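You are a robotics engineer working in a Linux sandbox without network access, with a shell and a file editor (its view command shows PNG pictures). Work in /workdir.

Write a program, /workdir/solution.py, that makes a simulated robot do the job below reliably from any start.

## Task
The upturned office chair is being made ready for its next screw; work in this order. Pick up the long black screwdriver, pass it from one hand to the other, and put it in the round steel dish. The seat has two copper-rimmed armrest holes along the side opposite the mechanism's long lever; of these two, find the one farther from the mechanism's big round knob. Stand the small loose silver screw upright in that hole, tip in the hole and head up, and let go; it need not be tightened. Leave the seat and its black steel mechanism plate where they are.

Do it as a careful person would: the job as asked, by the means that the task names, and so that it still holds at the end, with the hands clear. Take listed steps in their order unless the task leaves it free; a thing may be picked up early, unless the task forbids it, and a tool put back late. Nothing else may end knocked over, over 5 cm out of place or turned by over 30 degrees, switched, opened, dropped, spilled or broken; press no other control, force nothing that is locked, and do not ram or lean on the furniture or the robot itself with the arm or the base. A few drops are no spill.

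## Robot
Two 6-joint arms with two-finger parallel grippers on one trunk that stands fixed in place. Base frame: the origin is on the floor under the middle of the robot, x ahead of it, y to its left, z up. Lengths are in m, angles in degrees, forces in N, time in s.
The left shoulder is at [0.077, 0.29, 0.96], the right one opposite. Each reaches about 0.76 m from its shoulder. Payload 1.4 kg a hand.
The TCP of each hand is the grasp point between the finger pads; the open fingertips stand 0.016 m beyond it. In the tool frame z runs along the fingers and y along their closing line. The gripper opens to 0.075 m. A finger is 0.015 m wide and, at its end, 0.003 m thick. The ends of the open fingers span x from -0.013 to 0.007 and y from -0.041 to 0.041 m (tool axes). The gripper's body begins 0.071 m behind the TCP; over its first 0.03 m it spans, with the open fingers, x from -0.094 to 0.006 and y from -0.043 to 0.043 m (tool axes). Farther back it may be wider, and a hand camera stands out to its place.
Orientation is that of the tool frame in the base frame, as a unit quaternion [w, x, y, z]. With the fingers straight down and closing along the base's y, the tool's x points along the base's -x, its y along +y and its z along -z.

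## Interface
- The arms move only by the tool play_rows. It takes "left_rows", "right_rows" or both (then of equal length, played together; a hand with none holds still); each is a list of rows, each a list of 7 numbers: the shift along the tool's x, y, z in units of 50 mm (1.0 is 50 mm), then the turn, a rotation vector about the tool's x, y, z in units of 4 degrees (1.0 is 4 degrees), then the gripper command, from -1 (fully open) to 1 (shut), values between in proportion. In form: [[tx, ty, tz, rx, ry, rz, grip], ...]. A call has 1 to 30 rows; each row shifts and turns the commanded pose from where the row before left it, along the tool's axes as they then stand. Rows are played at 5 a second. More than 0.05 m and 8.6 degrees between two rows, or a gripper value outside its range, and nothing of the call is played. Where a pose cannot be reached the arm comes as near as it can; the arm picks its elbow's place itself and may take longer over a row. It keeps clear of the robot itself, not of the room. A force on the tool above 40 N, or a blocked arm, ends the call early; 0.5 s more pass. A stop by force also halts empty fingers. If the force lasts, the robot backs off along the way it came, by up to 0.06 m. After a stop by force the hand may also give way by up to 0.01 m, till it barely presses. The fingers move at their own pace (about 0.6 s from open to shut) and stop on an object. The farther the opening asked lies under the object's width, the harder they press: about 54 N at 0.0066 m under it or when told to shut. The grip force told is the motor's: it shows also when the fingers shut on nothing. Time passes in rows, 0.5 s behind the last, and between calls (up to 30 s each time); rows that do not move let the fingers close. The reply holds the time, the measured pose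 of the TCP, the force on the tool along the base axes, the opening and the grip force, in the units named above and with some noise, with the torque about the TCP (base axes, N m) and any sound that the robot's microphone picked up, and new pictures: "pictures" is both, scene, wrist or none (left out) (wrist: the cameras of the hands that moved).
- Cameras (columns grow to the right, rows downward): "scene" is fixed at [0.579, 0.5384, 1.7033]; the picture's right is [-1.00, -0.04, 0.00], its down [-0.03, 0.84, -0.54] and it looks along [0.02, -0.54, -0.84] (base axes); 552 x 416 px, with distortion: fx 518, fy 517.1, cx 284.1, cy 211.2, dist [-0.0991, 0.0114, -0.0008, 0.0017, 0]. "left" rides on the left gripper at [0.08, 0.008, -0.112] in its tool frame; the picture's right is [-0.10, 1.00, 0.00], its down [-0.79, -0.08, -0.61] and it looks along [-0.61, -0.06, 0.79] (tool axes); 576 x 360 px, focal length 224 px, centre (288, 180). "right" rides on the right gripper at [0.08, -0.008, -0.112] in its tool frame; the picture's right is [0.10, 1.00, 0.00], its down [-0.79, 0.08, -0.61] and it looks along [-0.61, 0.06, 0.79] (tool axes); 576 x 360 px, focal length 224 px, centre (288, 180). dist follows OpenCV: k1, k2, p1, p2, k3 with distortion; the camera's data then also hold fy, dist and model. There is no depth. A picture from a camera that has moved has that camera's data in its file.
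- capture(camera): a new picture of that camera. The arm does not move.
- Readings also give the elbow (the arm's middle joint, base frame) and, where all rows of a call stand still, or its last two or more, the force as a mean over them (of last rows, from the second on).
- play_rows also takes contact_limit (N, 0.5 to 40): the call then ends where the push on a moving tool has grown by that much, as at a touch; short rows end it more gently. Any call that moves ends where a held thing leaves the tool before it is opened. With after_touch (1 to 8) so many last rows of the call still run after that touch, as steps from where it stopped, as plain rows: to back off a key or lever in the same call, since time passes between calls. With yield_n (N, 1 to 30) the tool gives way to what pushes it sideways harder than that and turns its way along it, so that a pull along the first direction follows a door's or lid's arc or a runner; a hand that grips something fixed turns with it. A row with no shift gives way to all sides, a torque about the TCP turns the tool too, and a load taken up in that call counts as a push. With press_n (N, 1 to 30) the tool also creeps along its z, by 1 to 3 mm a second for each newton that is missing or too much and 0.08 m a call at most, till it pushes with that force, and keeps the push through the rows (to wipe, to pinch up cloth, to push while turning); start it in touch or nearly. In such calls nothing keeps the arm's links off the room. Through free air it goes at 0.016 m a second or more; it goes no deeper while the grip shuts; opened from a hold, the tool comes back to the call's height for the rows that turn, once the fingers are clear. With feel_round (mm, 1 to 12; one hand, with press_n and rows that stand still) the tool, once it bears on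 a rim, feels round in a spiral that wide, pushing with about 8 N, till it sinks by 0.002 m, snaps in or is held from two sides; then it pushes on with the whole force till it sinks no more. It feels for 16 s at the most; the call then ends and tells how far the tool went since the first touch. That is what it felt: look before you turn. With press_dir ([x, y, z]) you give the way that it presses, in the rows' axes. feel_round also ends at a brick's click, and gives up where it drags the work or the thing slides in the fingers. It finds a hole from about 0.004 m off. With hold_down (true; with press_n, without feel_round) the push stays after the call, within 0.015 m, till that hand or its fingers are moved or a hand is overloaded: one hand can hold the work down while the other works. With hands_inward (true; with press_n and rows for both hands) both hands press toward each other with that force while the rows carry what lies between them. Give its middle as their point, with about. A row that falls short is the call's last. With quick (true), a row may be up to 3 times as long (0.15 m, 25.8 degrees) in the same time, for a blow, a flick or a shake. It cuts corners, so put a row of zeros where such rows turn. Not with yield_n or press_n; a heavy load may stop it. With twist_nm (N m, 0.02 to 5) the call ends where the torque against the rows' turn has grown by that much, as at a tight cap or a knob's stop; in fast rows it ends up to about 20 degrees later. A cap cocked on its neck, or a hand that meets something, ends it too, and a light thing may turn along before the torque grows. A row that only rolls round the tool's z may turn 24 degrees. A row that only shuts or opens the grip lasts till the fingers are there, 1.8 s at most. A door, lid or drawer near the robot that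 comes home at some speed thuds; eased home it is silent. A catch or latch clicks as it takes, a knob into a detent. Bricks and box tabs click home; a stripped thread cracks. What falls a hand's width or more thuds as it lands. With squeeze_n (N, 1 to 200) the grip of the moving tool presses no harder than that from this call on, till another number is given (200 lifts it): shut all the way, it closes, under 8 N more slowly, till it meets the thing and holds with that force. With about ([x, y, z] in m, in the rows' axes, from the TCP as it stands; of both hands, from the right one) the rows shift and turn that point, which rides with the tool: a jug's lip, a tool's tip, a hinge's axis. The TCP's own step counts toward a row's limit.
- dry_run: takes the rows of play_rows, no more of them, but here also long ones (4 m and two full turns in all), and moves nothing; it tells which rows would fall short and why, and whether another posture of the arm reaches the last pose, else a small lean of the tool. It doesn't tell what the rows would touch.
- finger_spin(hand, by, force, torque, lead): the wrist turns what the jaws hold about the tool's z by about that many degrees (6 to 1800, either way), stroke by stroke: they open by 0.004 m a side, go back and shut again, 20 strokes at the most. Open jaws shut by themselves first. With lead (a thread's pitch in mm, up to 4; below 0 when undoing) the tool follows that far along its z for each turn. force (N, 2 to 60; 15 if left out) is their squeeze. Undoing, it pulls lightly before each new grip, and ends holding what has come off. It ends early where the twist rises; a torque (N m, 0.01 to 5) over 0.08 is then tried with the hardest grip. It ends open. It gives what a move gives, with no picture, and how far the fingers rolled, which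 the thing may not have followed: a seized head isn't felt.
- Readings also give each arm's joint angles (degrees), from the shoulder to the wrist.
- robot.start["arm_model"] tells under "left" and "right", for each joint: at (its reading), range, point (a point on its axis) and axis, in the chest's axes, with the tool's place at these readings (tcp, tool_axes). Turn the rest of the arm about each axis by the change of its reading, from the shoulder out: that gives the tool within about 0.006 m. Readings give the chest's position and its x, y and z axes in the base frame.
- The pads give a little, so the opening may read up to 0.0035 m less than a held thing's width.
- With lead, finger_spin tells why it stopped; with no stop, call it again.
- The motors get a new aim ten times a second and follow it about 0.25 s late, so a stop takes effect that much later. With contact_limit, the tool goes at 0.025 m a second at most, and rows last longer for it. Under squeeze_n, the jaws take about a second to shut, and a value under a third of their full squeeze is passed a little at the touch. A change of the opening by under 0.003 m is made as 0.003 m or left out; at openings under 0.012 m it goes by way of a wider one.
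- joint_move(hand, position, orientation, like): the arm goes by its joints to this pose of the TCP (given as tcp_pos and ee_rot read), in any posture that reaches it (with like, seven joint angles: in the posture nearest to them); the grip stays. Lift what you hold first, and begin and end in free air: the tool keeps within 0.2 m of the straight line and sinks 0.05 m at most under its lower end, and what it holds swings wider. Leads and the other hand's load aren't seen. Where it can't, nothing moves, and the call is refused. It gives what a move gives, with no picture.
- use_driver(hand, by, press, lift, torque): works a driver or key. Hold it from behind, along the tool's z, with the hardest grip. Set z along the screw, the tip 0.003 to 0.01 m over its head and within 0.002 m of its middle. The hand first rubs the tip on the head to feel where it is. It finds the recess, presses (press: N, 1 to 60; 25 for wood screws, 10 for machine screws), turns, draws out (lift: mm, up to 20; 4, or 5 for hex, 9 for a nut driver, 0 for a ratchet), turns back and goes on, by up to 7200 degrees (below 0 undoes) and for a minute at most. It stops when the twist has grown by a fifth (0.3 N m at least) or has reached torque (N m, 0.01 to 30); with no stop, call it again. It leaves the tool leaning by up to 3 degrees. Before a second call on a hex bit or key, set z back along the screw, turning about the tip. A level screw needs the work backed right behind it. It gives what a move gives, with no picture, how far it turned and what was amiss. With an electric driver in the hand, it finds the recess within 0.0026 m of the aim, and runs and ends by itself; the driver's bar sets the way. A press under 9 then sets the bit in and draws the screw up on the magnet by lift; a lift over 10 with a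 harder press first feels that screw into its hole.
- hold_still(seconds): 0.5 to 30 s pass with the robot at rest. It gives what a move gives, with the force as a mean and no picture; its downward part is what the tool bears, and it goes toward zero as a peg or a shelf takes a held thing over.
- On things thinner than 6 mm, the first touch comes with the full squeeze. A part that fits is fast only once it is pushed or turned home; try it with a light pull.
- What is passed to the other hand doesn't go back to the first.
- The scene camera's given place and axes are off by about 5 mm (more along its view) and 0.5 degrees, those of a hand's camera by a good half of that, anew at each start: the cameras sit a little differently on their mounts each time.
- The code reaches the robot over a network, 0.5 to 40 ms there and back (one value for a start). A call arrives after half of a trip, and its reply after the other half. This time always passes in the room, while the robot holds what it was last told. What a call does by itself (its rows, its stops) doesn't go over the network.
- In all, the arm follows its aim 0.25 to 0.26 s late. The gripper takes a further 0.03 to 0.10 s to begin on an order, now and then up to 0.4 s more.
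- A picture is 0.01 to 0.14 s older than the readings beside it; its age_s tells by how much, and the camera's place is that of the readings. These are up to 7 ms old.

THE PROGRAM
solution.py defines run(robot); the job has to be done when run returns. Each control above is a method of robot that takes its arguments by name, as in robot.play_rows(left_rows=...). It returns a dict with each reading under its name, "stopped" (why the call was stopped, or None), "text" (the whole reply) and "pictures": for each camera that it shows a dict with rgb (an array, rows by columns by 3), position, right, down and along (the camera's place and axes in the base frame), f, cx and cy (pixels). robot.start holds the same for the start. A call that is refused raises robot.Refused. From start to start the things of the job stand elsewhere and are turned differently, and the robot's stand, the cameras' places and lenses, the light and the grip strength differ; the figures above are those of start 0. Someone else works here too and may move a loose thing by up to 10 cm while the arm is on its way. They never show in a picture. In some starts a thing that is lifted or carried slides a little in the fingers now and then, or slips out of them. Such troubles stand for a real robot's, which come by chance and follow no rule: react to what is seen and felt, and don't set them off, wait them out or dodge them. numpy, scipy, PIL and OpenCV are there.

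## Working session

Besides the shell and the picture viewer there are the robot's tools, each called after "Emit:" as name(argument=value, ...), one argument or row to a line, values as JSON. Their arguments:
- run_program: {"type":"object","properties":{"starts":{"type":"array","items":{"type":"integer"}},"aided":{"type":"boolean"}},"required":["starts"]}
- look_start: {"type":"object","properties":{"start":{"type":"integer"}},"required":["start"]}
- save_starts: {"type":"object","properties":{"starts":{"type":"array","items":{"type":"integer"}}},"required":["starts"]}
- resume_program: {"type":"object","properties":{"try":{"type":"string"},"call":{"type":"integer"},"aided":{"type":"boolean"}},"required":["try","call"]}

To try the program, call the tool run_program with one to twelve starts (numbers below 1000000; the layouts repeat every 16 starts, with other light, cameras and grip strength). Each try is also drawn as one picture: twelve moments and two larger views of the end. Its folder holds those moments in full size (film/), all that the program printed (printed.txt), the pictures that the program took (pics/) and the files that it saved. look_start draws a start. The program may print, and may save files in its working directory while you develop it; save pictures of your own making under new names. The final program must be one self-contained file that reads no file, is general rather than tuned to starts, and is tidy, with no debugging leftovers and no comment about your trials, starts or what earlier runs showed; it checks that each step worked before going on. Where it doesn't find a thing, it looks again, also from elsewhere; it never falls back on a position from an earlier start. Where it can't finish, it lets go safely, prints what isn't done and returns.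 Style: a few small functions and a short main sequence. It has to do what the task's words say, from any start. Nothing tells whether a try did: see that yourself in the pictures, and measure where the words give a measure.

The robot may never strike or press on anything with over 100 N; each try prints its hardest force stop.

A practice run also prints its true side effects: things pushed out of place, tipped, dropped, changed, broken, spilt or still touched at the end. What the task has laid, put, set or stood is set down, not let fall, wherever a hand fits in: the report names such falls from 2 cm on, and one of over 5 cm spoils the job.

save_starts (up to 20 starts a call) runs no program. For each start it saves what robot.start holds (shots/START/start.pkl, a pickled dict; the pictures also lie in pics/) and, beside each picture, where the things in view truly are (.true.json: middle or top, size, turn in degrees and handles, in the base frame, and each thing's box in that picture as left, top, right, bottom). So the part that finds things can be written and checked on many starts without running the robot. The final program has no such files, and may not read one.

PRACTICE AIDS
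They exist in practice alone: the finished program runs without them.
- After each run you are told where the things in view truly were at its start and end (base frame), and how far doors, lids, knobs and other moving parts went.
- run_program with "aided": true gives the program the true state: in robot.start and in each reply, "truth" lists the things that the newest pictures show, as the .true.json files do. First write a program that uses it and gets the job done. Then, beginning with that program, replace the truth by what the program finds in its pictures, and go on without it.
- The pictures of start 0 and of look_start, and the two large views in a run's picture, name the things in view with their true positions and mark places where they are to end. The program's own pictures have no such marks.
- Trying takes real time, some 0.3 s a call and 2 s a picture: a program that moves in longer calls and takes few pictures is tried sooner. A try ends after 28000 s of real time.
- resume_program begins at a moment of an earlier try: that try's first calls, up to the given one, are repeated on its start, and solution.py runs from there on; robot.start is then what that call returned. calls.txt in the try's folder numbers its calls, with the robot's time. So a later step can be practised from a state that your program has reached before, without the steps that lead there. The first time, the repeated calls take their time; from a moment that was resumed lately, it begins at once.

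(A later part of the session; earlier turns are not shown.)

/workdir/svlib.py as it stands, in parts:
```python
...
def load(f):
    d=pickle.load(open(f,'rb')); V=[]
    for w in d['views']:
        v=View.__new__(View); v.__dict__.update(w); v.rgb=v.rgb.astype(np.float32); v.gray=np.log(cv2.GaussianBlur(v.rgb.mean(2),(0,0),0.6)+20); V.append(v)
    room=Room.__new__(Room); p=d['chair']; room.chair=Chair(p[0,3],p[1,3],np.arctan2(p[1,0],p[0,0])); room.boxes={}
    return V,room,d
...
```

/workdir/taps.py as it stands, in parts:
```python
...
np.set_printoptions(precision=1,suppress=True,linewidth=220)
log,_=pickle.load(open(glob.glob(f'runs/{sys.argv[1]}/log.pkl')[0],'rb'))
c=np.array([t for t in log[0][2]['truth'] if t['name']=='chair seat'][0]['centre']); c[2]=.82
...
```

```bash
cd /workdir; cat src/f_look.py src/g_driver.py
```

```text
# ---------------------------------------------------------------- looking with the hands

def note(*words):  # DEV
    print(*words)  # DEV
# DEV
# DEV
def check(*words):  # DEV
    return ''  # DEV
# DEV
# DEV
def rest_pose(arm, outward=25 * DEG):
    return hand_pose([0.42, arm.outward * 0.44, 0.93], arm.outward * outward, 70 * DEG)


def resting(arm):
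    return norm(origin(arm.pose() - rest_pose(arm))) < 0.035


def align_camera(arm):
    """Find how the camera sits on the hand, from the open fingertips against the wall."""
    fingers = [(FINGER + Y * OPEN / 2) * [1, side, 1] for side in (-1, 1)]
    for outward in DEG * np.array([25, 5, 50]):
        arm.travel(rest_pose(arm, outward))
        view = View(arm.picture(), np.zeros(3), arm.mount)
        for reach in 18, 4:
            found = [match(view, [finger], reach, 0.85, -1, finger[finger[:, 2] > 0]) for finger in fingers]
            if not all(found):
                break
            slope = view.pixel_jacobian(np.array([finger[0] for finger in fingers]))[..., 3:]
            step = np.linalg.lstsq(slope.reshape(4, 3), np.ravel([f[0][1] for f in found]), rcond=None)[0]
            view.correct(view.twist + np.r_[0, 0, 0, step])
        else:
            arm.mount = shift(view.twist[3:]) @ arm.mount
            note(arm.side, "mount", view.twist[3:] / MM, [round(float(f[0][0]), 2) for f in found])  # DEV
            return
    raise Failed(f"the {arm.side} camera does not see its own fingertips")


def rest(arm):
    if not resting(arm):
        arm.travel(rest_pose(arm))


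def watch(arm, place):
    """Look at a place from about 0.25 m, slanting down and inward as far as the arm allows."""
    options = grid(span(60 * DEG, 10 * DEG), span(20 * DEG, 5 * DEG), 0.08 + span(0.12, 0.02))
    sight = along([-0.26, 0, 0.966], 0.25 + options[:, 2]) + origin(arm.mount)
    headings = arm.bearing(place) - arm.outward * 15 * DEG + options[:, 0]
    poses = hand_pose(place, headings, 33 * DEG + options[:, 1]) @ shift(-sight)
    low = np.maximum(0.05 - arm.room.distance(carry(poses, UP * 0.016)), 0)
    cost = (np.c_[options, low] ** 2 / np.array([50 * DEG, 20 * DEG, 0.08, 0.015]) ** 2).sum(1)
    ease = arm.ease(poses)
    if ease.max() > -50:
        arm.travel(poses[np.argmin(cost - 8 * ease)])
    return arm.look()


def survey(arms, place):
    """Views of a place from one hand after the other, and then from the scene camera."""
    views = []
    for arm in sorted(arms, key=resting):
        views.append(watch(arm, place))
        if not views[-1].merit:
            arm.doubt()
        rest(arm)
    return views + [arms[0].room.look()]


# ---------------------------------------------------------------- gripping

def backed(pose, distance):
    """The pose drawn back along the fingers."""
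    return pose @ shift(along(UP, -distance))


def sunk(poses, opening, floor):
    """How far the fingertips reach below a floor."""
    finger = FINGER + Y * opening / 2
    return np.maximum(floor - carry(poses, np.r_[finger, finger * [1, -1, 1]])[..., 2].min(-1), 0)


def off_floor(poses, opening, floor):
    """The poses drawn back till the fingertips are just on a floor."""
    return backed(poses, sunk(poses, opening, floor) / np.maximum(-poses[..., 2, 2], 0.1))


def take_hold(arm, part, pose):
    """Note where in the hand a turned part is. The fingers have brought it into their middle plane."""
    held = inv(arm.pose()) @ pose
    axis = unit(held[:3, 0] * [1, 0, 1])
    arm.part, arm.held = part, frame(np.c_[axis, Y, np.cross(axis, Y)], origin(held) * [1, 0, 1])


def close_on(arm, part, pose, goal, floor):
    """Shut the fingers on a part and lift it. Where they can't get deep enough while open,
    they rest lightly on the floor as they shut, and so sink in."""
    if sunk(goal, arm.opening, floor + MM):
        arm.nod(goal[2, 3] - arm.pose()[2, 3] - 0.005, pace=0.3)
    arm.grip(0, squeeze_n=10)
    arm.grip(0, squeeze_n=200)
    note("gripped", arm.width, "off", origin(inv(goal) @ arm.pose()) / MM, "elbow %.0f" % (arm.q[2] / DEG))  # DEV
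    if not 0.75 < arm.width / part.width < 1.2:
        raise Failed(f"the {arm.side} hand missed the {part.name}")
    take_hold(arm, part, pose)
    arm.relax()
    arm.move(shift(UP * 0.04) @ arm.pose())


def let_go(arm, spare=0.02):
    """Open the fingers a little and draw them away."""
    arm.part = None
    arm.relax()
    arm.grip(min(arm.width + spare, OPEN))
    arm.move(shift(UP * 0.02) @ backed(arm.pose(), 0.04))


def set_down(arm):
    """Lower what the hand holds onto whatever is below, and let go."""
    for _ in range(6):
        gap = min(arm.clearance(arm.q), arm.room.distance(origin(arm.pose() @ arm.held)))
        if gap > 0.003:
            arm.move(shift(-UP * min(gap, 0.04)) @ arm.pose())
    let_go(arm, 0.03)

# ---------------------------------------------------------------- the screwdriver

HANDLE_GRIP, SHAFT_GRIP = 0.05, 0.159  # where the two hands hold it, from the butt


def grip_on_driver(station, lean, depth):
    """A tool pose in the screwdriver's frame: from above, the camera toward the tip, the fingers
    leaning toward the butt and reaching so far past the axis."""
    return turn(X * np.pi) @ hand_pose(X * station, np.pi, lean) @ shift(along(UP, depth - 0.016) + X * 0.002)


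def dish_in(view, room):
    """The dish on the bench, on the left hand's side of the seat, and its fit."""
    places = carry(room.chair.pose, grid(span(0.25, 0.005), np.arange(0, 0.6, 0.005), [BENCH_Z - SEAT_Z]))
    return find_standing(dish_fit, [view], places[room.beyond_seat(places) > 0.03])


def locate_dish(arm):
    """The dish, in the scene picture or else from the hand. It is noted, to be kept clear of."""
    dish, fit = dish_in(arm.room.look(), arm.room)
    if fit < 0.58:
        place = carry(arm.room.chair.pose, [-0.1, 0.36, BENCH_Z - SEAT_Z])
        dish, fit = dish_in(watch(arm, place), arm.room)
    note("dish %.2f" % fit, check("screw dish", origin(dish) + UP * 0.022))  # DEV
    if fit < 0.58:
        raise Failed("the dish was not found")
    arm.room.add("dish", origin(dish) + np.r_[ring(0.07), ring(0.07, DISH_HEIGHT)])
    return dish


def driver_in(views, room):
    """The screwdriver on the seat. Like the other finders, it returns a pose and a merit, which is
    above 0 where the thing is taken to be there. The screw is noted on the way, to be kept clear of."""
    driver, fit = find_lying(driver_fit, views, room.on_seat, SEAT_Z + 0.006, -5.3 * DEG, [0.145, 0.1, 0.05])
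    screw_standing(views, room)
    return driver, fit - 1.7


def plan_pick(arm, driver, floor):
    """The most upright grip round the handle that the arm reaches, its fingertips on the floor."""
    spin, lean = grid(span(45 * DEG, 2.5 * DEG), span(40 * DEG, 5 * DEG)).T
    poses = off_floor(driver @ turn(along(X, spin)) @ grip_on_driver(HANDLE_GRIP, lean, 0.013), DRIVER.width, floor)
    merit = np.min([arm.ease(p) for p in (poses, backed(poses, 0.06), shift(UP * 0.04) @ poses)], 0)
    merit -= (spin / (33 * DEG)) ** 2 + (lean / (60 * DEG)) ** 2
    note("pick spin %.0f lean %.0f merit %.2f" % (spin[merit.argmax()] / DEG, lean[merit.argmax()] / DEG, merit.max()))  # DEV
    return inv(driver) @ poses[merit.argmax()]


def pick_driver(arm, driver):
    """Take the screwdriver by its handle and lift it."""
    floor = carry(driver, X * HANDLE_GRIP)[2] - HANDLE_RADIUS
    grip, arm.opening = plan_pick(arm, driver, floor), DRIVER.opening
    arm.travel(backed(driver @ grip, 0.06))
    for distance in 0.025, 0.0:
        driver, fit = refit(driver_fit, [arm.look()], driver, shift(carry(driver, X * 0.09)), [4, 4, 0, 0, 0, 2])
        note("refit %.2f" % fit, check("black screwdriver", carry(driver, X * 0.093)))  # DEV
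        if fit < 0.45:
            raise Failed("the screwdriver is no longer where it was")
        goal = backed(driver @ grip, distance)
        arm.settle(shift(UP * sunk(goal, arm.opening, floor + 0.002)) @ goal, (2, 2, 3), 6)
    close_on(arm, DRIVER, driver, goal, floor)
    note("in hand", origin(inv(arm.held)) / MM)  # DEV


def gauge_driver(arm):
    """See how the screwdriver sits in the fingers now. Returns the views."""
    views = [arm.look(), arm.room.look()]
    driver, fit = refit(driver_fit, views, arm.pose() @ arm.held, arm.pose() @ shift(UP * 0.005), [4, 0, 4, 0, 5, 0])
    take_hold(arm, DRIVER, driver)
    note("gauged %.2f" % fit, views[0].marks_seen, origin(inv(arm.held)) / MM, check("black screwdriver", carry(driver, X * 0.093)))  # DEV
    return views


def resting_in_dish(dish, heading):
    """The screwdriver's pose with its handle on the dish's floor and its shaft over the rim."""
    return axis_frame(origin(dish) + UP * 0.029 - 0.054 * level(heading), direction(heading, np.array(7.7 * DEG)))


def stowed(views, dish):
    """Whether the views show the screwdriver in the dish."""
    def merit(g):
        poses = resting_in_dish(shift(g[:, :3]) @ dish, g[:, 3])
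        return np.mean([driver_fit(view, poses) for view in views], 0) - (norm(g[:, :3], axis=1) / 0.04) ** 4

    guesses = grid(span(0.02, 0.005), span(0.02, 0.005), [0], np.arange(0, 360, 4) * DEG)
    fit = search(merit, guesses, [0.004, 0.004, 0.001, 3 * DEG])[1]
    note("laid %.2f" % fit)  # DEV
    return fit > 0.6


def plan_laying(arm, dish, grips):
    """The screwdriver's heading in the dish and the merit of each of these grips for laying it there."""
    turns = span(50 * DEG, 5 * DEG)
    headings = arm.bearing(origin(dish)) + np.pi + turns
    poses = resting_in_dish(dish, headings)[:, None] @ grips
    merit = np.minimum(arm.ease(poses, ["dish"]), arm.ease(shift(UP * 0.1) @ poses)) - turns[:, None] ** 2 / 3
    return headings[merit.max(1).argmax()], merit.max(0)


def plan_handover(giver, taker, grip):
    """The giver's pose, low over the seat, and the taker's grip on the screwdriver there."""
    def poses(g):
        driver = axis_frame(g[..., :3], direction(g[..., 3], g[..., 4])) @ shift(-0.06 * X)
        return driver @ turn(along(X, g[..., 5])) @ inv(giver.held), driver @ turn(along(X, g[..., 6])) @ grip

    def merit(g):
        giving, taking = poses(g)
        ease = giver.ease(giving, other_q=taker.q) + taker.ease(taking, other_q=giver.solve(giving)[0])
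        local = carry(inv(giver.room.chair.pose), g[:, :3])
        outside = np.maximum(np.abs(local[:, :2]) - [0.16, 0.17], 0).max(1)
        return (ease - (outside / 0.06) ** 2 - ((local[:, 2] - 0.06) / 0.03) ** 2
                - (g[:, 4] / (25 * DEG)) ** 2 - (g[:, 6] / (60 * DEG)) ** 2)

    spread = np.r_[0.07, 0.1, 0.02, DEG * np.array([30, 10, 35, 15])]
    middle = np.r_[carry(giver.room.chair.pose, [-0.18, 0.15, 0.07]), DEG * np.array([130, 0, -40, 0])]
    best = search(merit, middle + spread * np.random.default_rng(0).normal(size=(1200, 7)), spread / 3, 40)[0]
    note("handover", carry(inv(giver.room.chair.pose), best[:3]).round(3).tolist(), (best[3:] / DEG).round(), merit(best[None]))  # DEV
    giving, taking = poses(best)
    return giving, inv(giving @ giver.held) @ taking


def hand_over(giver, taker):
    """Pass the screwdriver on, to a grip on its shaft from which it can be laid in the dish."""
    leans = np.arange(45, 72, 2) * DEG
    grips = grip_on_driver(SHAFT_GRIP, leans, 0.017)
    merit = plan_laying(taker, locate_dish(taker), grips)[1] - ((leans - 52 * DEG) / (30 * DEG)) ** 2
    giving, grip = plan_handover(giver, taker, grips[merit.argmax()])
    giver.travel(giving)
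    giver.settle(giving, (5, 5, 5), 3)
    views = gauge_driver(giver)
    driver, taker.opening = giver.pose() @ giver.held, 0.04
    taker.travel(shift(UP * 0.035) @ backed(driver @ grip, 0.04))
    for distance in 0.025, 0.0:
        driver, fit = refit(driver_fit, views + [taker.look()], driver, driver @ shift(X * 0.1), [2, 2, 2, 0, 1.5, 1.5])
        note("for taker %.2f" % fit, "elbow %.0f" % (taker.q[2] / DEG), check("black screwdriver", carry(driver, X * 0.093)))  # DEV
        taker.settle(backed(driver @ grip, distance), (3, 3, 2.5))
    taker.grip(0, squeeze_n=200)
    taker.grip(0)
    note("taker width", taker.width, origin(inv(driver @ grip) @ taker.pose()) / MM)  # DEV
    if not 0.004 < taker.width < 0.009:
        raise Failed(f"the {taker.side} hand missed the screwdriver's shaft")
    take_hold(taker, DRIVER, driver)
    let_go(giver, 0.03)


def lay_in_dish(arm):
    gauge_driver(arm)
    dish = locate_dish(arm)
    heading = plan_laying(arm, dish, inv(arm.held)[None])[0]
    arm.travel(shift(UP * 0.1) @ resting_in_dish(dish, heading) @ inv(arm.held))
    arm.move(shift(UP * 0.045) @ resting_in_dish(dish, heading) @ inv(arm.held))
    views = gauge_driver(arm)
    if norm(origin(dish_in(views[1], arm.room)[0] - dish)) > 0.018:
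        arm.move(shift(UP * 0.055) @ arm.pose())
        raise Failed("the dish is no longer where it was")
    dish, fit = refit(dish_fit, views, dish, shift(origin(dish)), [4, 4, 0, 0, 0, 0])
    note("dish %.2f" % fit, check("screw dish", origin(dish) + UP * 0.022))  # DEV
    driver = resting_in_dish(dish, heading)
    arm.settle(shift(UP * 0.015) @ driver @ inv(arm.held), (2, 2, 3), 4)
    arm.settle(shift(UP * 0.001) @ driver @ inv(arm.held), (4, 4, 2.5), 3)
    let_go(arm)
    if not stowed([arm.look(), arm.room.look()], dish):
        raise Failed("the screwdriver is not to be seen in the dish")
```

```bash
cd /workdir; cat src/h_screw.py src/i_main.py; cat devdriver.py build.py
```

```text
# ---------------------------------------------------------------- the screw

FLANGE_IN_HAND = MM * np.array([-1, 0, 9])
SEATED = 0.0045  # how deep the tip stands in the hole


def standing(tip, heading, lean=0.0):
    """The screw's pose on its tip, its head leaning toward the heading."""
    return shift(tip) @ turn(along(UP, heading)) @ turn(along(Y, lean - np.pi / 2))


def grip_on_screw(tilt):
    """A tool pose in the screw's frame, with the flange between the fingertips."""
    return turn(Y * np.pi / 2) @ hand_pose(UP * FLANGE_AT, 0, tilt) @ shift(-FLANGE_IN_HAND)


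def screw_in_hole(views, room):
    """The screw in the hole, by its head."""
    hole = room.chair.target_hole()
    upright, fit = find_standing(head_fit, views, hole + grid(span(0.007, MM), span(0.007, MM), [-SEATED]))
    aside = origin(upright) - hole + UP * SEATED
    lean = np.arctan(max(norm(aside) - MM, 0) / 0.011)
    tip = hole + aside - UP * SEATED - FLANGE_AT * np.sin(lean) * unit(aside)
    return standing(tip, heading_of(aside), lean), fit - 1.85 - max(lean / (20 * DEG) - 1, 0)


def seated(screw, hole):
    """Whether the screw stands upright with its tip down in the hole."""
    note("stands", 0, "lean %.0f" % (np.arccos(min(screw[2, 0], 1)) / DEG), (origin(screw) - hole) / MM)  # DEV
    return screw[2, 0] > np.cos(10 * DEG) and screw[2, 3] < hole[2] - SEATED / 2


def screw_standing(views, room):
    """The screw on its tip on the seat. It is noted, to be kept clear of."""
    for view in views:
        view.hide([np.r_[head, head - UP * 0.008] for head in room.chair.marks[len(HOLES):][:len(PLATE_SCREWS)]])
    screw, fit = find_standing(screw_fit, views, glints(views, SEAT_Z + 0.018, room.on_seat) - UP * 0.018)
    note("standing %.2f" % (fit - 1.3), check("loose screw", carry(screw, X * 0.0103)))  # DEV
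    if fit > 1.3:
        room.add("screw", carry(screw, [[0, 0, 0], X * SCREW_LENGTH]), FLANGE_WIDTH / 2)
    return screw, fit - 1.3


def screw_lying(views, room):
    for view in views:
        view.hide(room.chair.marks[:len(HOLES)])
    screw, fit = find_lying(lying_fit, views, room.on_seat, SEAT_Z + 0.0064, 13 * DEG, [FLANGE_AT, 0])
    return screw, fit - 1.5


def screw_in(views, room):
    found = [finder(views, room) for finder in (screw_in_hole, screw_standing, screw_lying)]
    note("screw", *["%.2f" % f[1] for f in found], [v.marks_seen for v in views[:2]], check("loose screw", carry(max(found, key=lambda guess: guess[1])[0], X * 0.0103)))  # DEV
    return max(found, key=lambda guess: guess[1])


def ease_ahead(arm, poses):
    """The arm's ease at these poses; it is steadiest with the fingers pointing away from its shoulder."""
    sideways = (poses[..., :3, 2] * level(arm.bearing(origin(poses)) + np.pi / 2)).sum(-1)
    return arm.ease(poses, ["screw"]) - 1.7 * sideways ** 2


def plan_standing(arm, hole, grips):
    """The screw's heading at the hole and the merit of each of these grips for standing it there."""
    headings = arm.bearing(hole) + span(40 * DEG, 5 * DEG)
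    merit = ease_ahead(arm, standing(hole, headings[:, None]) @ grips)
    return headings[merit.max(1).argmax()], merit.max(0)


def plan_screw(arms, screw, hole):
    """The arm and the grip that suit best both for picking the screw up and for standing it in the hole."""
    tilts, spins = np.arange(36, 72, 2) * DEG, np.arange(0, 360, 5)[:, None] * DEG
    deep = screw @ turn(along(X, spins)) @ grip_on_screw(tilts)
    picks = off_floor(deep, FLANGE_WIDTH, SEAT_Z)
    liking = -(norm(origin(picks - deep), axis=-1) / 0.0035) ** 4 - ((tilts - 48 * DEG) / (25 * DEG)) ** 2
    merit = liking + [np.minimum(ease_ahead(arm, picks), arm.ease(shift(UP * 0.06) @ picks))
                      + plan_standing(arm, hole, grip_on_screw(tilts))[1] for arm in arms]
    side, spin, tilt = np.unravel_index(merit.argmax(), merit.shape)
    note("plan", arms[side].side, "merit", merit.max((1, 2)).round(2).tolist(), "tilt %.0f" % (tilts[tilt] / DEG))  # DEV
    if merit.max() < -10:
        raise Failed("the screw is out of reach")
    return arms[side], inv(screw) @ picks[spin, tilt]


def pick_screw(arm, screw, grip):
    """Take the screw by its flange and lift it."""
    arm.opening = LOOSE_SCREW.opening
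    fit_of = head_fit if screw[2, 3] < SEAT_Z - 0.002 else screw_fit if screw[2, 0] > 0.7 else shape_fit
    arm.travel(shift(UP * 0.06) @ screw @ grip)
    for spread, height, within in (2.5, 0.025, 2.5), (1, 0, 1.2):
        view = arm.look()
        screw, fit = refit(fit_of, [view], screw, shift(carry(screw, X * 0.012)),
                           [spread, spread, 0.6 * (not height), 0, 0, 2 * spread])
        note("refit %.2f" % fit, view.marks_seen, check("loose screw", carry(screw, X * 0.0103)))  # DEV
        if fit < 0.38:
            raise Failed("the screw is no longer where it was")
        goal, fit_of = shift(UP * height) @ screw @ grip, shape_fit
        arm.settle(shift(UP * sunk(goal, arm.opening, SEAT_Z + MM)) @ goal, within, 16, FLANGE_IN_HAND, not height)
    arm.room.boxes.pop("screw", None)
    close_on(arm, LOOSE_SCREW, screw, goal, SEAT_Z)


def gauge_screw(arm, hole, heading):
    """Find how the screw sits in the fingers, looking at it against the wall."""
    lean = min(np.arccos(-arm.held[2, 0]) - 72 * DEG, 0)
    arm.travel(standing(hole + UP * 0.05, heading, lean) @ inv(arm.held))
    view = View(arm.picture(), hole, arm.pose() @ arm.mount)
    view.side = arm.side  # DEV
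    view.hide(arm.fingers())
    screw = arm.pose() @ arm.held
    screw, fit = refit(shape_fit, [view], screw, screw @ shift(X * FLANGE_AT), [1.5, 0.5, 0.5, 0, 3, 3])
    note("held %.2f" % fit, origin(inv(arm.pose()) @ screw) / MM, rotvec(inv(arm.pose() @ arm.held) @ screw) / DEG)  # DEV
    arm.held = inv(arm.pose()) @ screw


def tip_of(arm):
    return origin(arm.pose() @ arm.held)


def tip_to(arm, height, pace=1.0):
    arm.nod(height - tip_of(arm)[2], origin(arm.held), pace)


def tap(arm, place):
    """Set the tip down lightly on a place, from just above. Returns where it landed and its height."""
    arm.relax()
    for _ in range(4):
        if tip_of(arm)[2] < place[2] + 0.004:
            tip_to(arm, place[2] + 0.007)
    for left in range(5, -1, -1):
        slopes = arm.slopes(origin(arm.held))[1]
        way, tip = slopes @ SHOULDER, tip_of(arm)
        landing = tip + way * (place[2] - tip[2]) / way[2]
        if not left or norm(landing - place) < 0.6 * MM:
            break
        arm.advance(0.7 * (1 - SHOULDER) * damped(slopes * [1, 1, 0, 1, 0, 0], place - landing, 1e-6))
    tip_to(arm, place[2] - 0.006, 0.15)
    return landing, tip_of(arm)[2]


def feel_for_hole(arm, hole):
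    """Tap where the hole most likely is, till the tip sinks in. Dragging would turn the screw in the fingers."""
    axes = rot(UP * arm.bearing(hole))
    rim = tap(arm, hole + axes @ [0, 0.006, 0])[1]
    note("rim %.1f" % ((rim - hole[2]) / MM))  # DEV
    offsets = grid(span(0.007, 0.25 * MM), span(0.004, 0.25 * MM), [0])
    odds = (1 + norm(offsets / [0.003, 0.0015, 1], axis=1) ** 2) ** -3
    places = hole + (offsets + [-0.002 - 1.4 * (rim - hole[2]), -0.0002, rim - hole[2]]) @ axes.T
    trace = []  # DEV
    for _ in range(12):
        catches = np.exp(-(norm(places[:, None] - places[::7], axis=-1) / MM) ** 4)
        landing, height = tap(arm, places[::7][np.argmax(odds @ catches)])
        trace.append(np.r_[((landing - hole) @ axes)[:2], height - hole[2]] / MM)  # DEV
        if height < rim - 0.002:
            tip_to(arm, rim - 0.009, 0.15)
            note("in", *trace, (tip_of(arm) - hole) @ axes / MM)  # DEV
            if tip_of(arm)[2] < rim - 0.0033:
                return True
        else:
            rim += 0.5 * (height - rim)
        odds *= 1 - 0.85 * np.exp(-(norm((places - landing)[:, :2], axis=1) / MM) ** 4)
    note("missed", *trace)  # DEV
    return False


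def stand_in_hole(arm, hole):
    heading = plan_standing(arm, hole, inv(arm.held)[None])[0]
    gauge_screw(arm, hole, heading)
    for height in 0.03, 0.012:
        arm.move(standing(hole + UP * height, heading) @ inv(arm.held))
        arm.look()
        note("over", arm.robot.views[-1].marks_seen, check("loose screw", carry(arm.pose() @ arm.held, X * 0.0103)))  # DEV
    arm.settle(standing(hole + UP * 0.007, heading) @ inv(arm.held), (3, 3, 2.5), 4, origin(arm.held))
    if not feel_for_hole(arm, hole):
        arm.relax()
        tip_to(arm, hole[2] + 0.015)
        raise Failed("the screw does not go into the hole")
    note("lean %.1f" % (np.arccos((arm.pose() @ arm.held)[2, 0]) / DEG), check("loose screw", carry(arm.pose() @ arm.held, X * 0.0103), True))  # DEV
    let_go(arm)


# ---------------------------------------------------------------- the job

LOOKOUTS = [[-0.14, 0.12, 0], [-0.14, -0.05, 0], [-0.06, 0.2, 0], [-0.1, -0.17, 0]]  # in the chair's frame


def locate(arms, finder, name):
    """Search the seat from both hands, and if need be again from elsewhere."""
    room = arms[0].room
    for place in carry(room.chair.pose, LOOKOUTS):
        views = survey(arms, place)
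        pose, merit = finder(views, room)
        if name == "screwdriver": note("driver %.2f" % merit, [round(float(driver_fit(v, pose[None])[0]), 2) for v in views], check("black screwdriver", carry(pose, X * 0.093)))  # DEV
        if merit > 0 and all(arm.calibrated for arm in arms):
            return pose
    raise Failed(f"the {name} was not found")


def get_ready(left, right):
    align_camera(right)
    align_camera(left)
    locate_dish(left)


def pass_driver(left, right):
    """Pick up the screwdriver and pass it to the other hand."""
    if not right.part:
        pick_driver(right, locate((left, right), driver_in, DRIVER.name))
    hand_over(right, left)


def stow_driver(left, right):
    """Put the screwdriver in the dish."""
    rest(right)
    if not left.part:
        dish = locate_dish(left)
        if stowed(survey([left], origin(dish)), dish):
            return
        pick_driver(left, locate((left, right), driver_in, DRIVER.name))
    lay_in_dish(left)


def stand_screw(*arms):
    """Stand the screw in its hole."""
    hole = arms[0].room.chair.target_hole()
    if not any(arm.part for arm in arms):
        screw = locate(arms, screw_in, LOOSE_SCREW.name)
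        if seated(screw, hole):
            return
        arm, grip = plan_screw(arms, screw, hole)
        pick_screw(arm, screw, grip)
    stand_in_hole(next(arm for arm in arms if arm.part), hole)
    if not seated(locate(arms, screw_in, LOOSE_SCREW.name), hole):
        raise Failed("the screw does not stand upright in the hole")


def persist(step, arms, tries=7):
    """Try a step till it works. Between tries, empty hands draw back."""
    for attempt in range(tries):
        try:
            for arm in arms:
                if attempt and not arm.part and not resting(arm):
                    let_go(arm, 0.03)
                    rest(arm)
            return step(*arms)
        except Failed as trouble:
            note("FAILED", trouble)  # DEV
            if attempt == tries - 1:
                raise


def finish(arm):
    """Leave the hand empty and clear of everything."""
    try:
        if arm.part:
            set_down(arm)
        rest(arm)
    except (Failed, arm.robot.Refused) as trouble:
        print(f"The {arm.side} hand is not back at rest: {trouble}")


def run(robot):
    arms, steps = [], [pass_driver, stow_driver, stand_screw]
    try:
        room = Room(robot)
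        getattr(robot, "hook", id)(room)  # DEV
        arms = left, right = Arm(robot, "left", room), Arm(robot, "right", room)
        left.other, right.other = right, left
        persist(get_ready, arms)
        while steps:
            persist(steps[0], arms)
            steps.pop(0)
    except (Failed, robot.Refused) as trouble:
        print(f"Stopped because {trouble}. Not done:", *(step.__doc__ for step in steps))
    for arm in arms:
        finish(arm)
import sys,shutil; sys.path.insert(0,'/workdir')
import dev, sol
def run(robot):
    shutil.copy('/workdir/sol.py','sol.py')
    robot=dev.Rec(robot)
    try: sol.run(robot)
    finally: robot.save()
import glob,re,sys
s=''.join(open(f).read() for f in sorted(glob.glob('/workdir/src/*.py')))
open('/workdir/sol.py','w').write(s)
if 'final' in sys.argv:
    open('/workdir/solution.py','w').write(''.join(l for l in s.splitlines(True) if '# DEV' not in l))
```

```bash
cd /workdir; cat runs/037_start189/notes.txt; echo ------; cat runs/037_start207/notes.txt; ls runs/037_start189 runs/037_start207 | head -80
```

```text
[2] right mount [-1.7  0.7  1.3] [0.98, 0.95]
[4] left mount [ 2.7  2.5 -1.4] [0.98, 0.96]
[5] dish 0.68 err [1.2 1.1 0. ] tilt 1
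[12] standing 1.26 err [0.1 0.5 0.3] tilt 0
[12] driver 0.91 [0.9, 0.87, 0.8] err [ 0.5  0.6 -0.2] tilt 5
[12] pick spin -38 lean 0 merit -2.47
[14] refit 0.58 err [-1.8  0.5 -0.2] tilt 5
[16] refit 0.57 err [-1.8  0.8 -0.2] tilt 5
[20] gripped 0.0326 off [1.4 1.3 0.5] elbow 46
[22] in hand [ 53.4   0.  -10.9]
[23] dish 0.68 err [1.2 1.  0. ] tilt 1
[23] handover [-0.159, 0.041, 0.06] [132.  -0. -68.  -0.] [-0.]
[28] gauged 0.58 13 [ 54.4   0.  -12.4] err [ 0.8 -2.2  0.8] tilt 30
[30] for taker 0.71 elbow 79 err [ 0.6 -0.7  0.3] tilt 30
[32] for taker 0.65 elbow 79 err [-0.8 -1.8  2.3] tilt 30
[35] taker width 0.0048 [1.6 1.2 1.3]
[41] gauged 0.33 24 [156.8   0.   -8.7] err [ -3.1   3.  -19.8] tilt 29
[42] dish 0.71 err [0.7 1.3 0. ] tilt 1
[46] gauged 0.34 0 [159.4   0.  -10.4] err [ -1.6   1.3 -24.3] tilt 28
[47] FAILED the dish is no longer where it was
[49] gauged 0.38 0 [162.3   0.   -7.4] err [ 3.7  0.4 -6.8] tilt 28
[52] dish 0.48 err [-67.7 -15.5   0. ] tilt 1
[52] FAILED the dish was not found
[54] gauged 0.48 32 [165.8   0.  -16.8] err [  2.2   0.  -12.1] tilt 38
[57] dish 0.53 err [-1.   1.8  0. ] tilt 1
[57] FAILED the dish was not found
[59] gauged 0.49 30 [168.2   0.  -19.3] err [  3.9  -1.  -13.8] tilt 38
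[62] dish 0.50 err [200.6 214.2   0. ] tilt 1
[62] FAILED the dish was not found
[64] gauged 0.50 31 [168.2   0.  -19.3] err [  4.5  -1.3 -13.8] tilt 38
[67] dish 0.49 err [201.  214.1   0. ] tilt 1
[67] FAILED the dish was not found
[69] gauged 0.49 34 [168.4   0.  -19.5] err [  4.7  -1.2 -14.5] tilt 38
[72] dish 0.51 err [-1.1  1.7  0. ] tilt 1
[72] FAILED the dish was not found
[74] gauged 0.51 38 [168.2   0.  -19.6] err [  4.4  -0.9 -14.1] tilt 38
[77] dish 0.54 err [-1.5  0.3  0. ] tilt 1
[77] FAILED the dish was not found
------
[2] right mount [-2.5 -0.4  0.6] [0.97, 0.93]
[4] left mount [1.6 1.9 1.2] [0.97, 0.95]
[5] dish 0.67 err [-1.7  1.1  0. ] tilt 1
[12] standing 1.05 err [-1.1 -0.9  0.3] tilt 0
[12] driver 0.93 [0.91, 0.9, 0.79] err [-0.4  1.3 -0.2] tilt 5
[12] pick spin -28 lean 20 merit -0.98
[14] refit 0.64 err [-2.5 -1.3 -0.2] tilt 5
[16] refit 0.62 err [-1.2 -1.2 -0.2] tilt 5
[20] gripped 0.0329 off [-0.3  0.7  1.5] elbow 64
[22] in hand [54.5  0.  -7.5]
[23] dish 0.68 err [-1.8  1.1  0. ] tilt 1
[23] handover [-0.148, 0.161, 0.062] [158.  -1. -83.  11.] [-0.1]
[28] gauged 0.69 17 [ 54.4   0.  -11.6] err [ 0.7 -0.2 -1.2] tilt 54
[30] for taker 0.77 elbow 66 err [ 0.6 -0.4 -0.8] tilt 54
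[32] for taker 0.77 elbow 67 err [ 0.9 -0.1 -0. ] tilt 54
[36] taker width 0.0049 [-0.5 -0.2 -0.6]
[42] gauged 0.35 22 [160.6   0.    1.3] err [ 1.5 -1.5 -2.8] tilt 55
[43] dish 0.64 err [-1.3  1.1  0. ] tilt 1
[47] gauged 0.25 8 [162.1   0.    4.4] err [ 2.  -1.7 -0.2] tilt 65
[48] FAILED the dish is no longer where it was
[50] gauged 0.23 22 [158.5   0.   -1.4] err [-2.2 -1.1 -3.3] tilt 65
[53] dish 0.76 err [349.7 -74.8   0. ] tilt 1
[53] FAILED the left hand cannot reach where it has to go
[55] gauged 0.27 21 [157.2   0.   -3.1] err [-2.5  1.1 -2.4] tilt 65
[58] dish 0.76 err [345.4 -72.2   0. ] tilt 1
[58] FAILED the left hand cannot reach where it has to go
[60] gauged 0.37 20 [156.8   0.  -14.3] err [ -6.1   3.8 -18.5] tilt 65
[63] dish 0.79 err [ 3.8 -2.9  0. ] tilt 1
[67] gauged 0.50 14 [167.1   0.  -20.7] err [  1.7  -1.6 -30.8] tilt 65
[68] FAILED the dish is no longer where it was
[70] gauged 0.49 19 [168.5   0.  -21.6] err [  0.5  -1.2 -36.7] tilt 64
[71] dish 0.64 err [-4.8 -0.6  0. ] tilt 1
[75] gauged 0.58 8 [170.5   0.  -33.5] err [  0.3  -1.7 -55.1] tilt 65
[76] FAILED the dish is no longer where it was
[78] gauged 0.55 19 [170.8   0.  -36.1] err [  2.1  -1.9 -56.3] tilt 65
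[79] dish 0.59 err [-4.8 -0.6  0. ] tilt 1
[83] gauged 0.57 14 [168.1   0.  -29.6] err [  2.6  -2.  -49.7] tilt 65
[84] FAILED the dish is no longer where it was
[86] gauged 0.48 26 [169.9   0.  -33.6] err [  3.1  -2.  -56.3] tilt 65
[87] dish 0.64 err [-1.5  1.3  0. ] tilt 1
[91] gauged 0.54 0 [171.1   0.  -34.4] err [  7.5  -2.7 -57.6] tilt 65
[92] FAILED the dish is no longer where it was
runs/037_start189:
calls.txt
film
film.png
fits
log.pkl
notes.txt
pics
printed.txt
sol.py
solution.py
sv_012.pkl

runs/037_start207:
calls.txt
film
film.png
fits
log.pkl
notes.txt
pics
printed.txt
sol.py
solution.py
sv_012.pkl
```

```bash
cd /workdir; cat dev.py svlib.py t39.py margins.py trouble.py
```

```text
import pickle, numpy as np
np.set_printoptions(precision=1,suppress=True,linewidth=220)
class Rec:
    """logging proxy"""
    def __init__(s,robot): s._r=robot; s.start=robot.start; s.Refused=robot.Refused; s.log=[('start',{},robot.start)]; s.notes=[]; s.views=[]
    def __getattr__(s,n):
        f=getattr(s._r,n)
        def call(**k):
            o=f(**k); s.log.append((n,k,o)); s.last=o
            if o.get('stopped'): print('STOP call',len(s.log)-1,n,o['stopped'])
            return o
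        return call
    def hook(s,room): hook(s,room)
    def save(s): pickle.dump((s.log,s.notes),open('log.pkl','wb'))
import sol
def true(robot,chair,name):
    for n,k,o in robot.log[::-1]:
        T={t['name']:t for t in o.get('truth') or []}
        if name in T:
            c=np.array([t for t in robot.start['truth'] if t['name']=='chair seat'][0]['centre']); c[2]=sol.SEAT_Z
            return sol.carry(chair.pose,np.array(T[name]['centre'])-c),T[name].get('tilt')

def hook(robot,room):
    def check(name,place,now=False):
        for n,k,o in robot.log[::-1]:
            if o.get('pictures') or now:
                T={t['name']:t for t in o.get('truth') or []}
                if name not in T: return '(no truth)'
                c=np.array([t for t in robot.start['truth'] if t['name']=='chair seat'][0]['centre']); c[2]=sol.SEAT_Z
                return 'err %s tilt %s'%((place-sol.carry(room.chair.pose,np.array(T[name]['centre'])-c))*1000,T[name].get('tilt'))
    sol.check=check
    sol.note=lambda *w: print('[%d]'%(len(robot.log)-1),*w,file=open('notes.txt','a'))
    import cv2,os
    os.makedirs('fits',exist_ok=True)
    def edges(view,pose,samples):
        s,radius,way=samples.T[...,None]; axis=pose[:3,0]; middle=sol.origin(pose)+s*axis; sight=middle-view.pos
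        side=sol.unit(np.cross(axis,sight)); normal=np.cross(sol.unit(sight),side)*np.cos(way)+side*np.sin(way)
        return view.project(middle+radius*sol.unit(normal-(normal*axis).sum(-1,keepdims=True)*axis))
    count=[0]
    def draw(fit,views,pose,prior=None):
        if pose is None: return
        S={'driver_fit':np.r_[sol.HANDLE,sol.SHAFT],'dish_fit':sol.DISH_RIM,'head_fit':sol.HEAD}.get(fit.__name__,sol.SCREW)
        for v in views:
            e=edges(v,pose,S); h,w=v.gray.shape; ec=np.clip(e,0,[w,h]); c=(ec.min(0)+ec.max(0))/2; half=int(max(np.ptp(ec,axis=0).max()/2+12,28))
            k=340/(2*half+1); im=cv2.resize(cv2.getRectSubPix((255*(v.rgb/255)**0.65).astype(np.uint8),(2*half+1,)*2,tuple(map(float,c))),(340,340),interpolation=cv2.INTER_CUBIC)
            for P,col in ([(edges(v,prior,S),(0,120,255))] if prior is not None else [])+[(e,(255,0,0))]:
                for p in P: cv2.circle(im,tuple(np.int32(np.clip((p-c+half+.5)*k,-999,999))),1 if col[0]==0 else 2,col,-1)
            if hasattr(v,'side'): im=im[::-1,::-1].copy()
            cv2.putText(im,'%d %s %.2f'%(len(robot.log)-1,getattr(v,'side','scene'),fit(v,pose[None])[0]),(3,14),0,0.5,(255,255,0))
            cv2.imwrite('fits/%02d.png'%count[0],im[:,:,::-1]); count[0]+=1
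    def wrap(name):
        f=getattr(sol,name)
        def g(fit,views,*a,**k):
            r=f(fit,views,*a,**k); draw(fit,views,r[0],a[0] if name=='refit' else None); return r
        setattr(sol,name,g)
    for n in ('refit','find_lying','find_standing'): wrap(n)
    survey=sol.survey
    def truth(name):
        try: return true(robot,room.chair,name)
        except Exception: return None
    def dump(arms,place,*a):
        v=survey(arms,place,*a)
        pickle.dump(dict(views=[dict(w.__dict__,rgb=w.rgb.astype(np.uint8),gray=None) for w in v],chair=room.chair.pose,screw=truth('loose screw'),driver=truth('black screwdriver')),open('sv_%03d.pkl'%(len(robot.log)-1),'wb'))
        return v
    sol.survey=dump
import pickle,glob,numpy as np,cv2,sol
from sol import *
np.set_printoptions(precision=2,suppress=True,linewidth=200)
def load(f):
    d=pickle.load(open(f,'rb')); V=[]
    for w in d['views']:
        v=View.__new__(View); v.__dict__.update(w); v.rgb=v.rgb.astype(np.float32); v.gray=np.log(cv2.GaussianBlur(v.rgb.mean(2),(0,0),0.6)+20); V.append(v)
    room=Room.__new__(Room); p=d['chair']; room.chair=Chair(p[0,3],p[1,3],np.arctan2(p[1,0],p[0,0])); room.boxes={}
    return V,room,d
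def edges(view,pose,samples):
    s,radius,way=samples.T[...,None]; axis=pose[:3,0]; middle=origin(pose)+s*axis; sight=middle-view.pos
    side=unit(np.cross(axis,sight)); normal=np.cross(unit(sight),side)*np.cos(way)+side*np.sin(way)
    return view.project(middle+radius*unit(normal-(normal*axis).sum(-1,keepdims=True)*axis))
def tile(v,pose,S,label='',size=140,dots=True):
    e=edges(v,pose,S); h,w=v.gray.shape; ec=np.clip(e,0,[w,h]); c=(ec.min(0)+ec.max(0))/2; half=int(max(np.ptp(ec,axis=0).max()/2+6,12))
    k=size/(2*half+1); im=cv2.resize(cv2.getRectSubPix((255*(v.rgb/255)**0.8).astype(np.uint8),(2*half+1,)*2,tuple(map(float,c))),(size,size),interpolation=cv2.INTER_CUBIC)
    if dots:
        for p in e: cv2.circle(im,tuple(np.int32(np.clip((p-c+half+.5)*k,-999,999))),1,(255,0,0),-1)
    if hasattr(v,'side'): im=im[::-1,::-1].copy()
    cv2.putText(im,label,(2,11),0,0.38,(255,255,0)); return im[:,:,::-1]
import pickle,cv2,numpy as np
ims=[]
for s,i in (164,60),(140,61):
    log,_=pickle.load(open(f'runs/036_start{s}/log.pkl','rb'))
    a=log[i-1][2]['pictures']['left']['rgb'][::-1,::-1]; b=log[i][2]['pictures']['scene']['rgb'][56:,:]
    ims.append(np.hstack([a,b]))
cv2.imwrite('viz/m.png',np.vstack(ims)[:,:,::-1])
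import sys,glob,re,numpy as np
# lowest values of each checked fit over the runs
rows={}
for d in sorted(sum([glob.glob(f'runs/{p}*') for p in sys.argv[1:]],[])):
    try: L=open(d+'/notes.txt').read().splitlines()
    except Exception: continue
    for l in L:
        w=l.split(); k=w[1]
        if k in('dish','driver','refit','gauged','laid','held'):
            if k=='refit': k+='_screw' if w[3]!='err' and w[3]!='(no' else '_driver'
            rows.setdefault(k,[]).append((float(w[2]),d[5:].replace('_start',':')))
        if k=='for': rows.setdefault('taker',[]).append((float(w[3]),d[5:].replace('_start',':')))
        if k=='lean': 
            rows.setdefault('-lean',[]).append((-float(w[2]),d[5:].replace('_start',':')))
            if w[-2]=='tilt' and w[-1]!='None': rows.setdefault('-truelean',[]).append((-float(w[-1]),d[5:].replace('_start',':')))
        if k=='stands' and float(w[4])<45 and float(l.rstrip(']').split()[-1].strip('[]'))<-2: rows.setdefault('-seenlean',[]).append((-float(w[4]),d[5:].replace('_start',':')))
        if k=='screw': m=sorted(map(float,w[2:5])); rows.setdefault('screw',[]).append((m[2],d[5:].replace('_start',':'))); rows.setdefault('screwgap',[]).append((m[2]-m[1],d[5:].replace('_start',':')))
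        if w[2:3]==['mount']: rows.setdefault('mount',[]).append((min(map(float,re.findall(r'[\d.]+',l[l.rindex('['):]))),d[5:].replace('_start',':')))
        if k=='plan': rows.setdefault('plan',[]).append((max(map(float,re.findall(r'-?[\d.]+',l[l.rindex('['):l.rindex(']')]))),d[5:].replace('_start',':')))
for k,v in rows.items():
    v.sort(); print('%-13s n%3d med %5.2f  low'%(k,len(v),v[len(v)//2][0]),*['%.2f(%s)'%x for x in v[:4]])
import sys,pickle,glob,numpy as np,re
# one line per try: failures, and things that moved with no hand near
for d in sorted(glob.glob(f'runs/{sys.argv[1]}*'),key=lambda d:(d[5:8],int(d.split('start')[1]))):
    try: log,_=pickle.load(open(d+'/log.pkl','rb'))
    except Exception: print(d,'no log'); continue
    last={}; ev=[]; hands=[]
    for i,(n,k,o) in enumerate(log):
        prev=hands
        if 'left_tcp_pos' in o: hands=[np.array(o[s+'_tcp_pos']) for s in('left','right')]
        for t in o.get('truth') or []:
            if t['name'] in('loose screw','black screwdriver','screw dish'):
                c=np.array(t['centre']); l=last.get(t['name'])
                if l is not None and np.linalg.norm(c-l[0])>0.008 and (t['name']=='screw dish' or min(np.linalg.norm(h-c) for h in hands)>(0.04 if t['name']=='loose screw' else 0.1)):
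                    ev.append('%d-%d %s by %s tilt %s'%(l[1],i,t['name'].split()[-1],((c-l[0])*1000).round().astype(int),t.get('tilt')))
                last[t['name']]=c,i
    N=open(d+'/notes.txt').read()
    taps=[l.count('[')-2 for l in N.splitlines() if re.search(r'\] in \[',l)]
    print(d[5:],len(log),'taps',taps,'missed',N.count('] missed'),*ev,*['| '+l[:70] for l in N.splitlines() if re.search('FAILED|SHORT|TIGHT',l) and 'left the tool' not in l])
```

```bash
cd /workdir; cat > t40.py <<'E'
import pickle,cv2,numpy as np,sys
# t40.py run i j k ... : shows the pictures of these calls
log,_=pickle.load(open(f'runs/{sys.argv[1]}/log.pkl','rb'))
ims=[]
for i in map(int,sys.argv[2:]):
    for cam,p in log[i][2]['pictures'].items():
        a=p['rgb']
        a=a[::-1,::-1] if cam!='scene' else a
        im=np.zeros((416,576,3),np.uint8); im[:a.shape[0],:a.shape[1]]=a
        cv2.putText(im,f'{i} {cam}',(3,14),0,0.5,(255,255,0)); ims.append(im)
while len(ims)%2: ims.append(ims[0]*0)
cv2.imwrite('viz/m.png',np.vstack([np.hstack(ims[k:k+2]) for k in range(0,len(ims),2)])[:,:,::-1])
E
python3 - <<'E'
import pickle
for r in '037_start189','037_start207':
    log,_=pickle.load(open(f'/workdir/runs/{r}/log.pkl','rb'))
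    print([(i,list(o['pictures'])) for i,(n,k,o) in enumerate(log) if o.get('pictures') and 36<i<60])
E
python3 t40.py 037_start189 40 41 45 46 47 52; python3 trouble.py 037; python3 margins.py 037
```

```text
[(40, ['left']), (41, ['scene']), (42, ['scene']), (45, ['left']), (46, ['scene']), (48, ['left']), (49, ['scene']), (50, ['scene']), (52, ['left']), (53, ['left']), (54, ['scene']), (55, ['scene']), (57, ['left']), (58, ['left']), (59, ['scene'])]
[(41, ['left']), (42, ['scene']), (43, ['scene']), (46, ['left']), (47, ['scene']), (49, ['left']), (50, ['scene']), (51, ['scene']), (53, ['left']), (54, ['left']), (55, ['scene']), (56, ['scene']), (58, ['left']), (59, ['left'])]
037_start184 105 taps [1] missed 0
037_start186 126 taps [3] missed 0 79-80 screw by [ 2 50  2] tilt 24 | [0] right TIGHT [-17.7  -9.   -0.3   8.5  17.4  18.3  19.2  21.1  24. 
037_start187 142 taps [5] missed 0
037_start188 121 taps [1] missed 0 | [2] left TIGHT [-62.1 -32.6  -3.8  23.8  54.4  87.5 121.5 143.2 145.5  | [40] right TIGHT [ 3.7  3.1  3.3  4.5  6.8 10.2 14.5 19.8 25.8 32.5 39
037_start189 83 taps [] missed 0 79-80 screwdriver by [-56 -30 -83] tilt 4 | [47] FAILED the dish is no longer where it was | [52] FAILED the dish was not found | [57] FAILED the dish was not found | [62] FAILED the dish was not found | [67] FAILED the dish was not found | [72] FAILED the dish was not found | [77] FAILED the dish was not found
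037_start190 109 taps [1] missed 0
037_start191 116 taps [1] missed 0
037_start197 111 taps [1] missed 0 76-77 screw by [-1  0 36] tilt 1 77-78 screw by [ -56 -127   13] tilt 10 79-80 screw by [  3   0 -14] tilt 2 81-82 screw by [ -4  -2 -20] tilt 2 83-84 screw by [  0   1 -10] tilt 2 89-90 screw by [  0   0 -11] tilt 2
037_start202 119 taps [2] missed 0 78-79 screw by [ 0 49  0] tilt 23
037_start207 99 taps [] missed 0 | [48] FAILED the dish is no longer where it was | [53] FAILED the left hand cannot reach where it has to go | [58] FAILED the left hand cannot reach where it has to go | [68] FAILED the dish is no longer where it was | [76] FAILED the dish is no longer where it was | [84] FAILED the dish is no longer where it was | [92] FAILED the dish is no longer where it was
037_start213 111 taps [1] missed 0 79-80 screw by [-2 -1 35] tilt 1 80-81 screw by [ -53 -128   12] tilt 12 82-83 screw by [  2   0 -18] tilt 3 84-85 screw by [ -4   0 -16] tilt 3 86-87 screw by [-1  0 -8] tilt 3
037_start218 108 taps [1] missed 0 78-79 screw by [ 4 47  3] tilt 23
mount         n 24 med  0.96  low 0.92(037:191) 0.93(037:207) 0.94(037:184) 0.94(037:190)
dish          n 58 med  0.74  low 0.48(037:189) 0.49(037:189) 0.50(037:189) 0.51(037:189)
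driver        n 12 med  0.69  low 0.48(037:202) 0.64(037:184) 0.65(037:218) 0.66(037:197)
refit_driver  n 24 med  0.66  low 0.57(037:189) 0.57(037:197) 0.58(037:189) 0.58(037:213)
gauged        n 52 med  0.40  low 0.23(037:207) 0.25(037:207) 0.27(037:207) 0.29(037:202)
taker         n 24 med  0.69  low 0.64(037:202) 0.65(037:189) 0.65(037:190) 0.65(037:190)
laid          n 10 med  0.82  low 0.71(037:191) 0.76(037:202) 0.79(037:190) 0.80(037:188)
screw         n 20 med  0.94  low 0.63(037:190) 0.64(037:213) 0.65(037:188) 0.83(037:197)
screwgap      n 20 med  1.00  low 0.51(037:188) 0.58(037:186) 0.72(037:187) 0.77(037:213)
plan          n 10 med -0.29  low -1.60(037:191) -1.04(037:188) -1.00(037:187) -0.51(037:184)
refit_screw   n 20 med  0.90  low 0.68(037:187) 0.78(037:197) 0.78(037:213) 0.83(037:202)
held          n 10 med  0.65  low 0.55(037:186) 0.60(037:184) 0.60(037:188) 0.60(037:202)
-lean         n 10 med -0.50  low -1.40(037:197) -0.80(037:186) -0.70(037:187) -0.70(037:188)
-truelean     n 10 med -0.00  low -0.00(037:184) -0.00(037:186) -0.00(037:187) -0.00(037:188)
-seenlean     n 10 med -0.00  low -4.00(037:218) -2.00(037:213) -1.00(037:184) -0.00(037:186)
```

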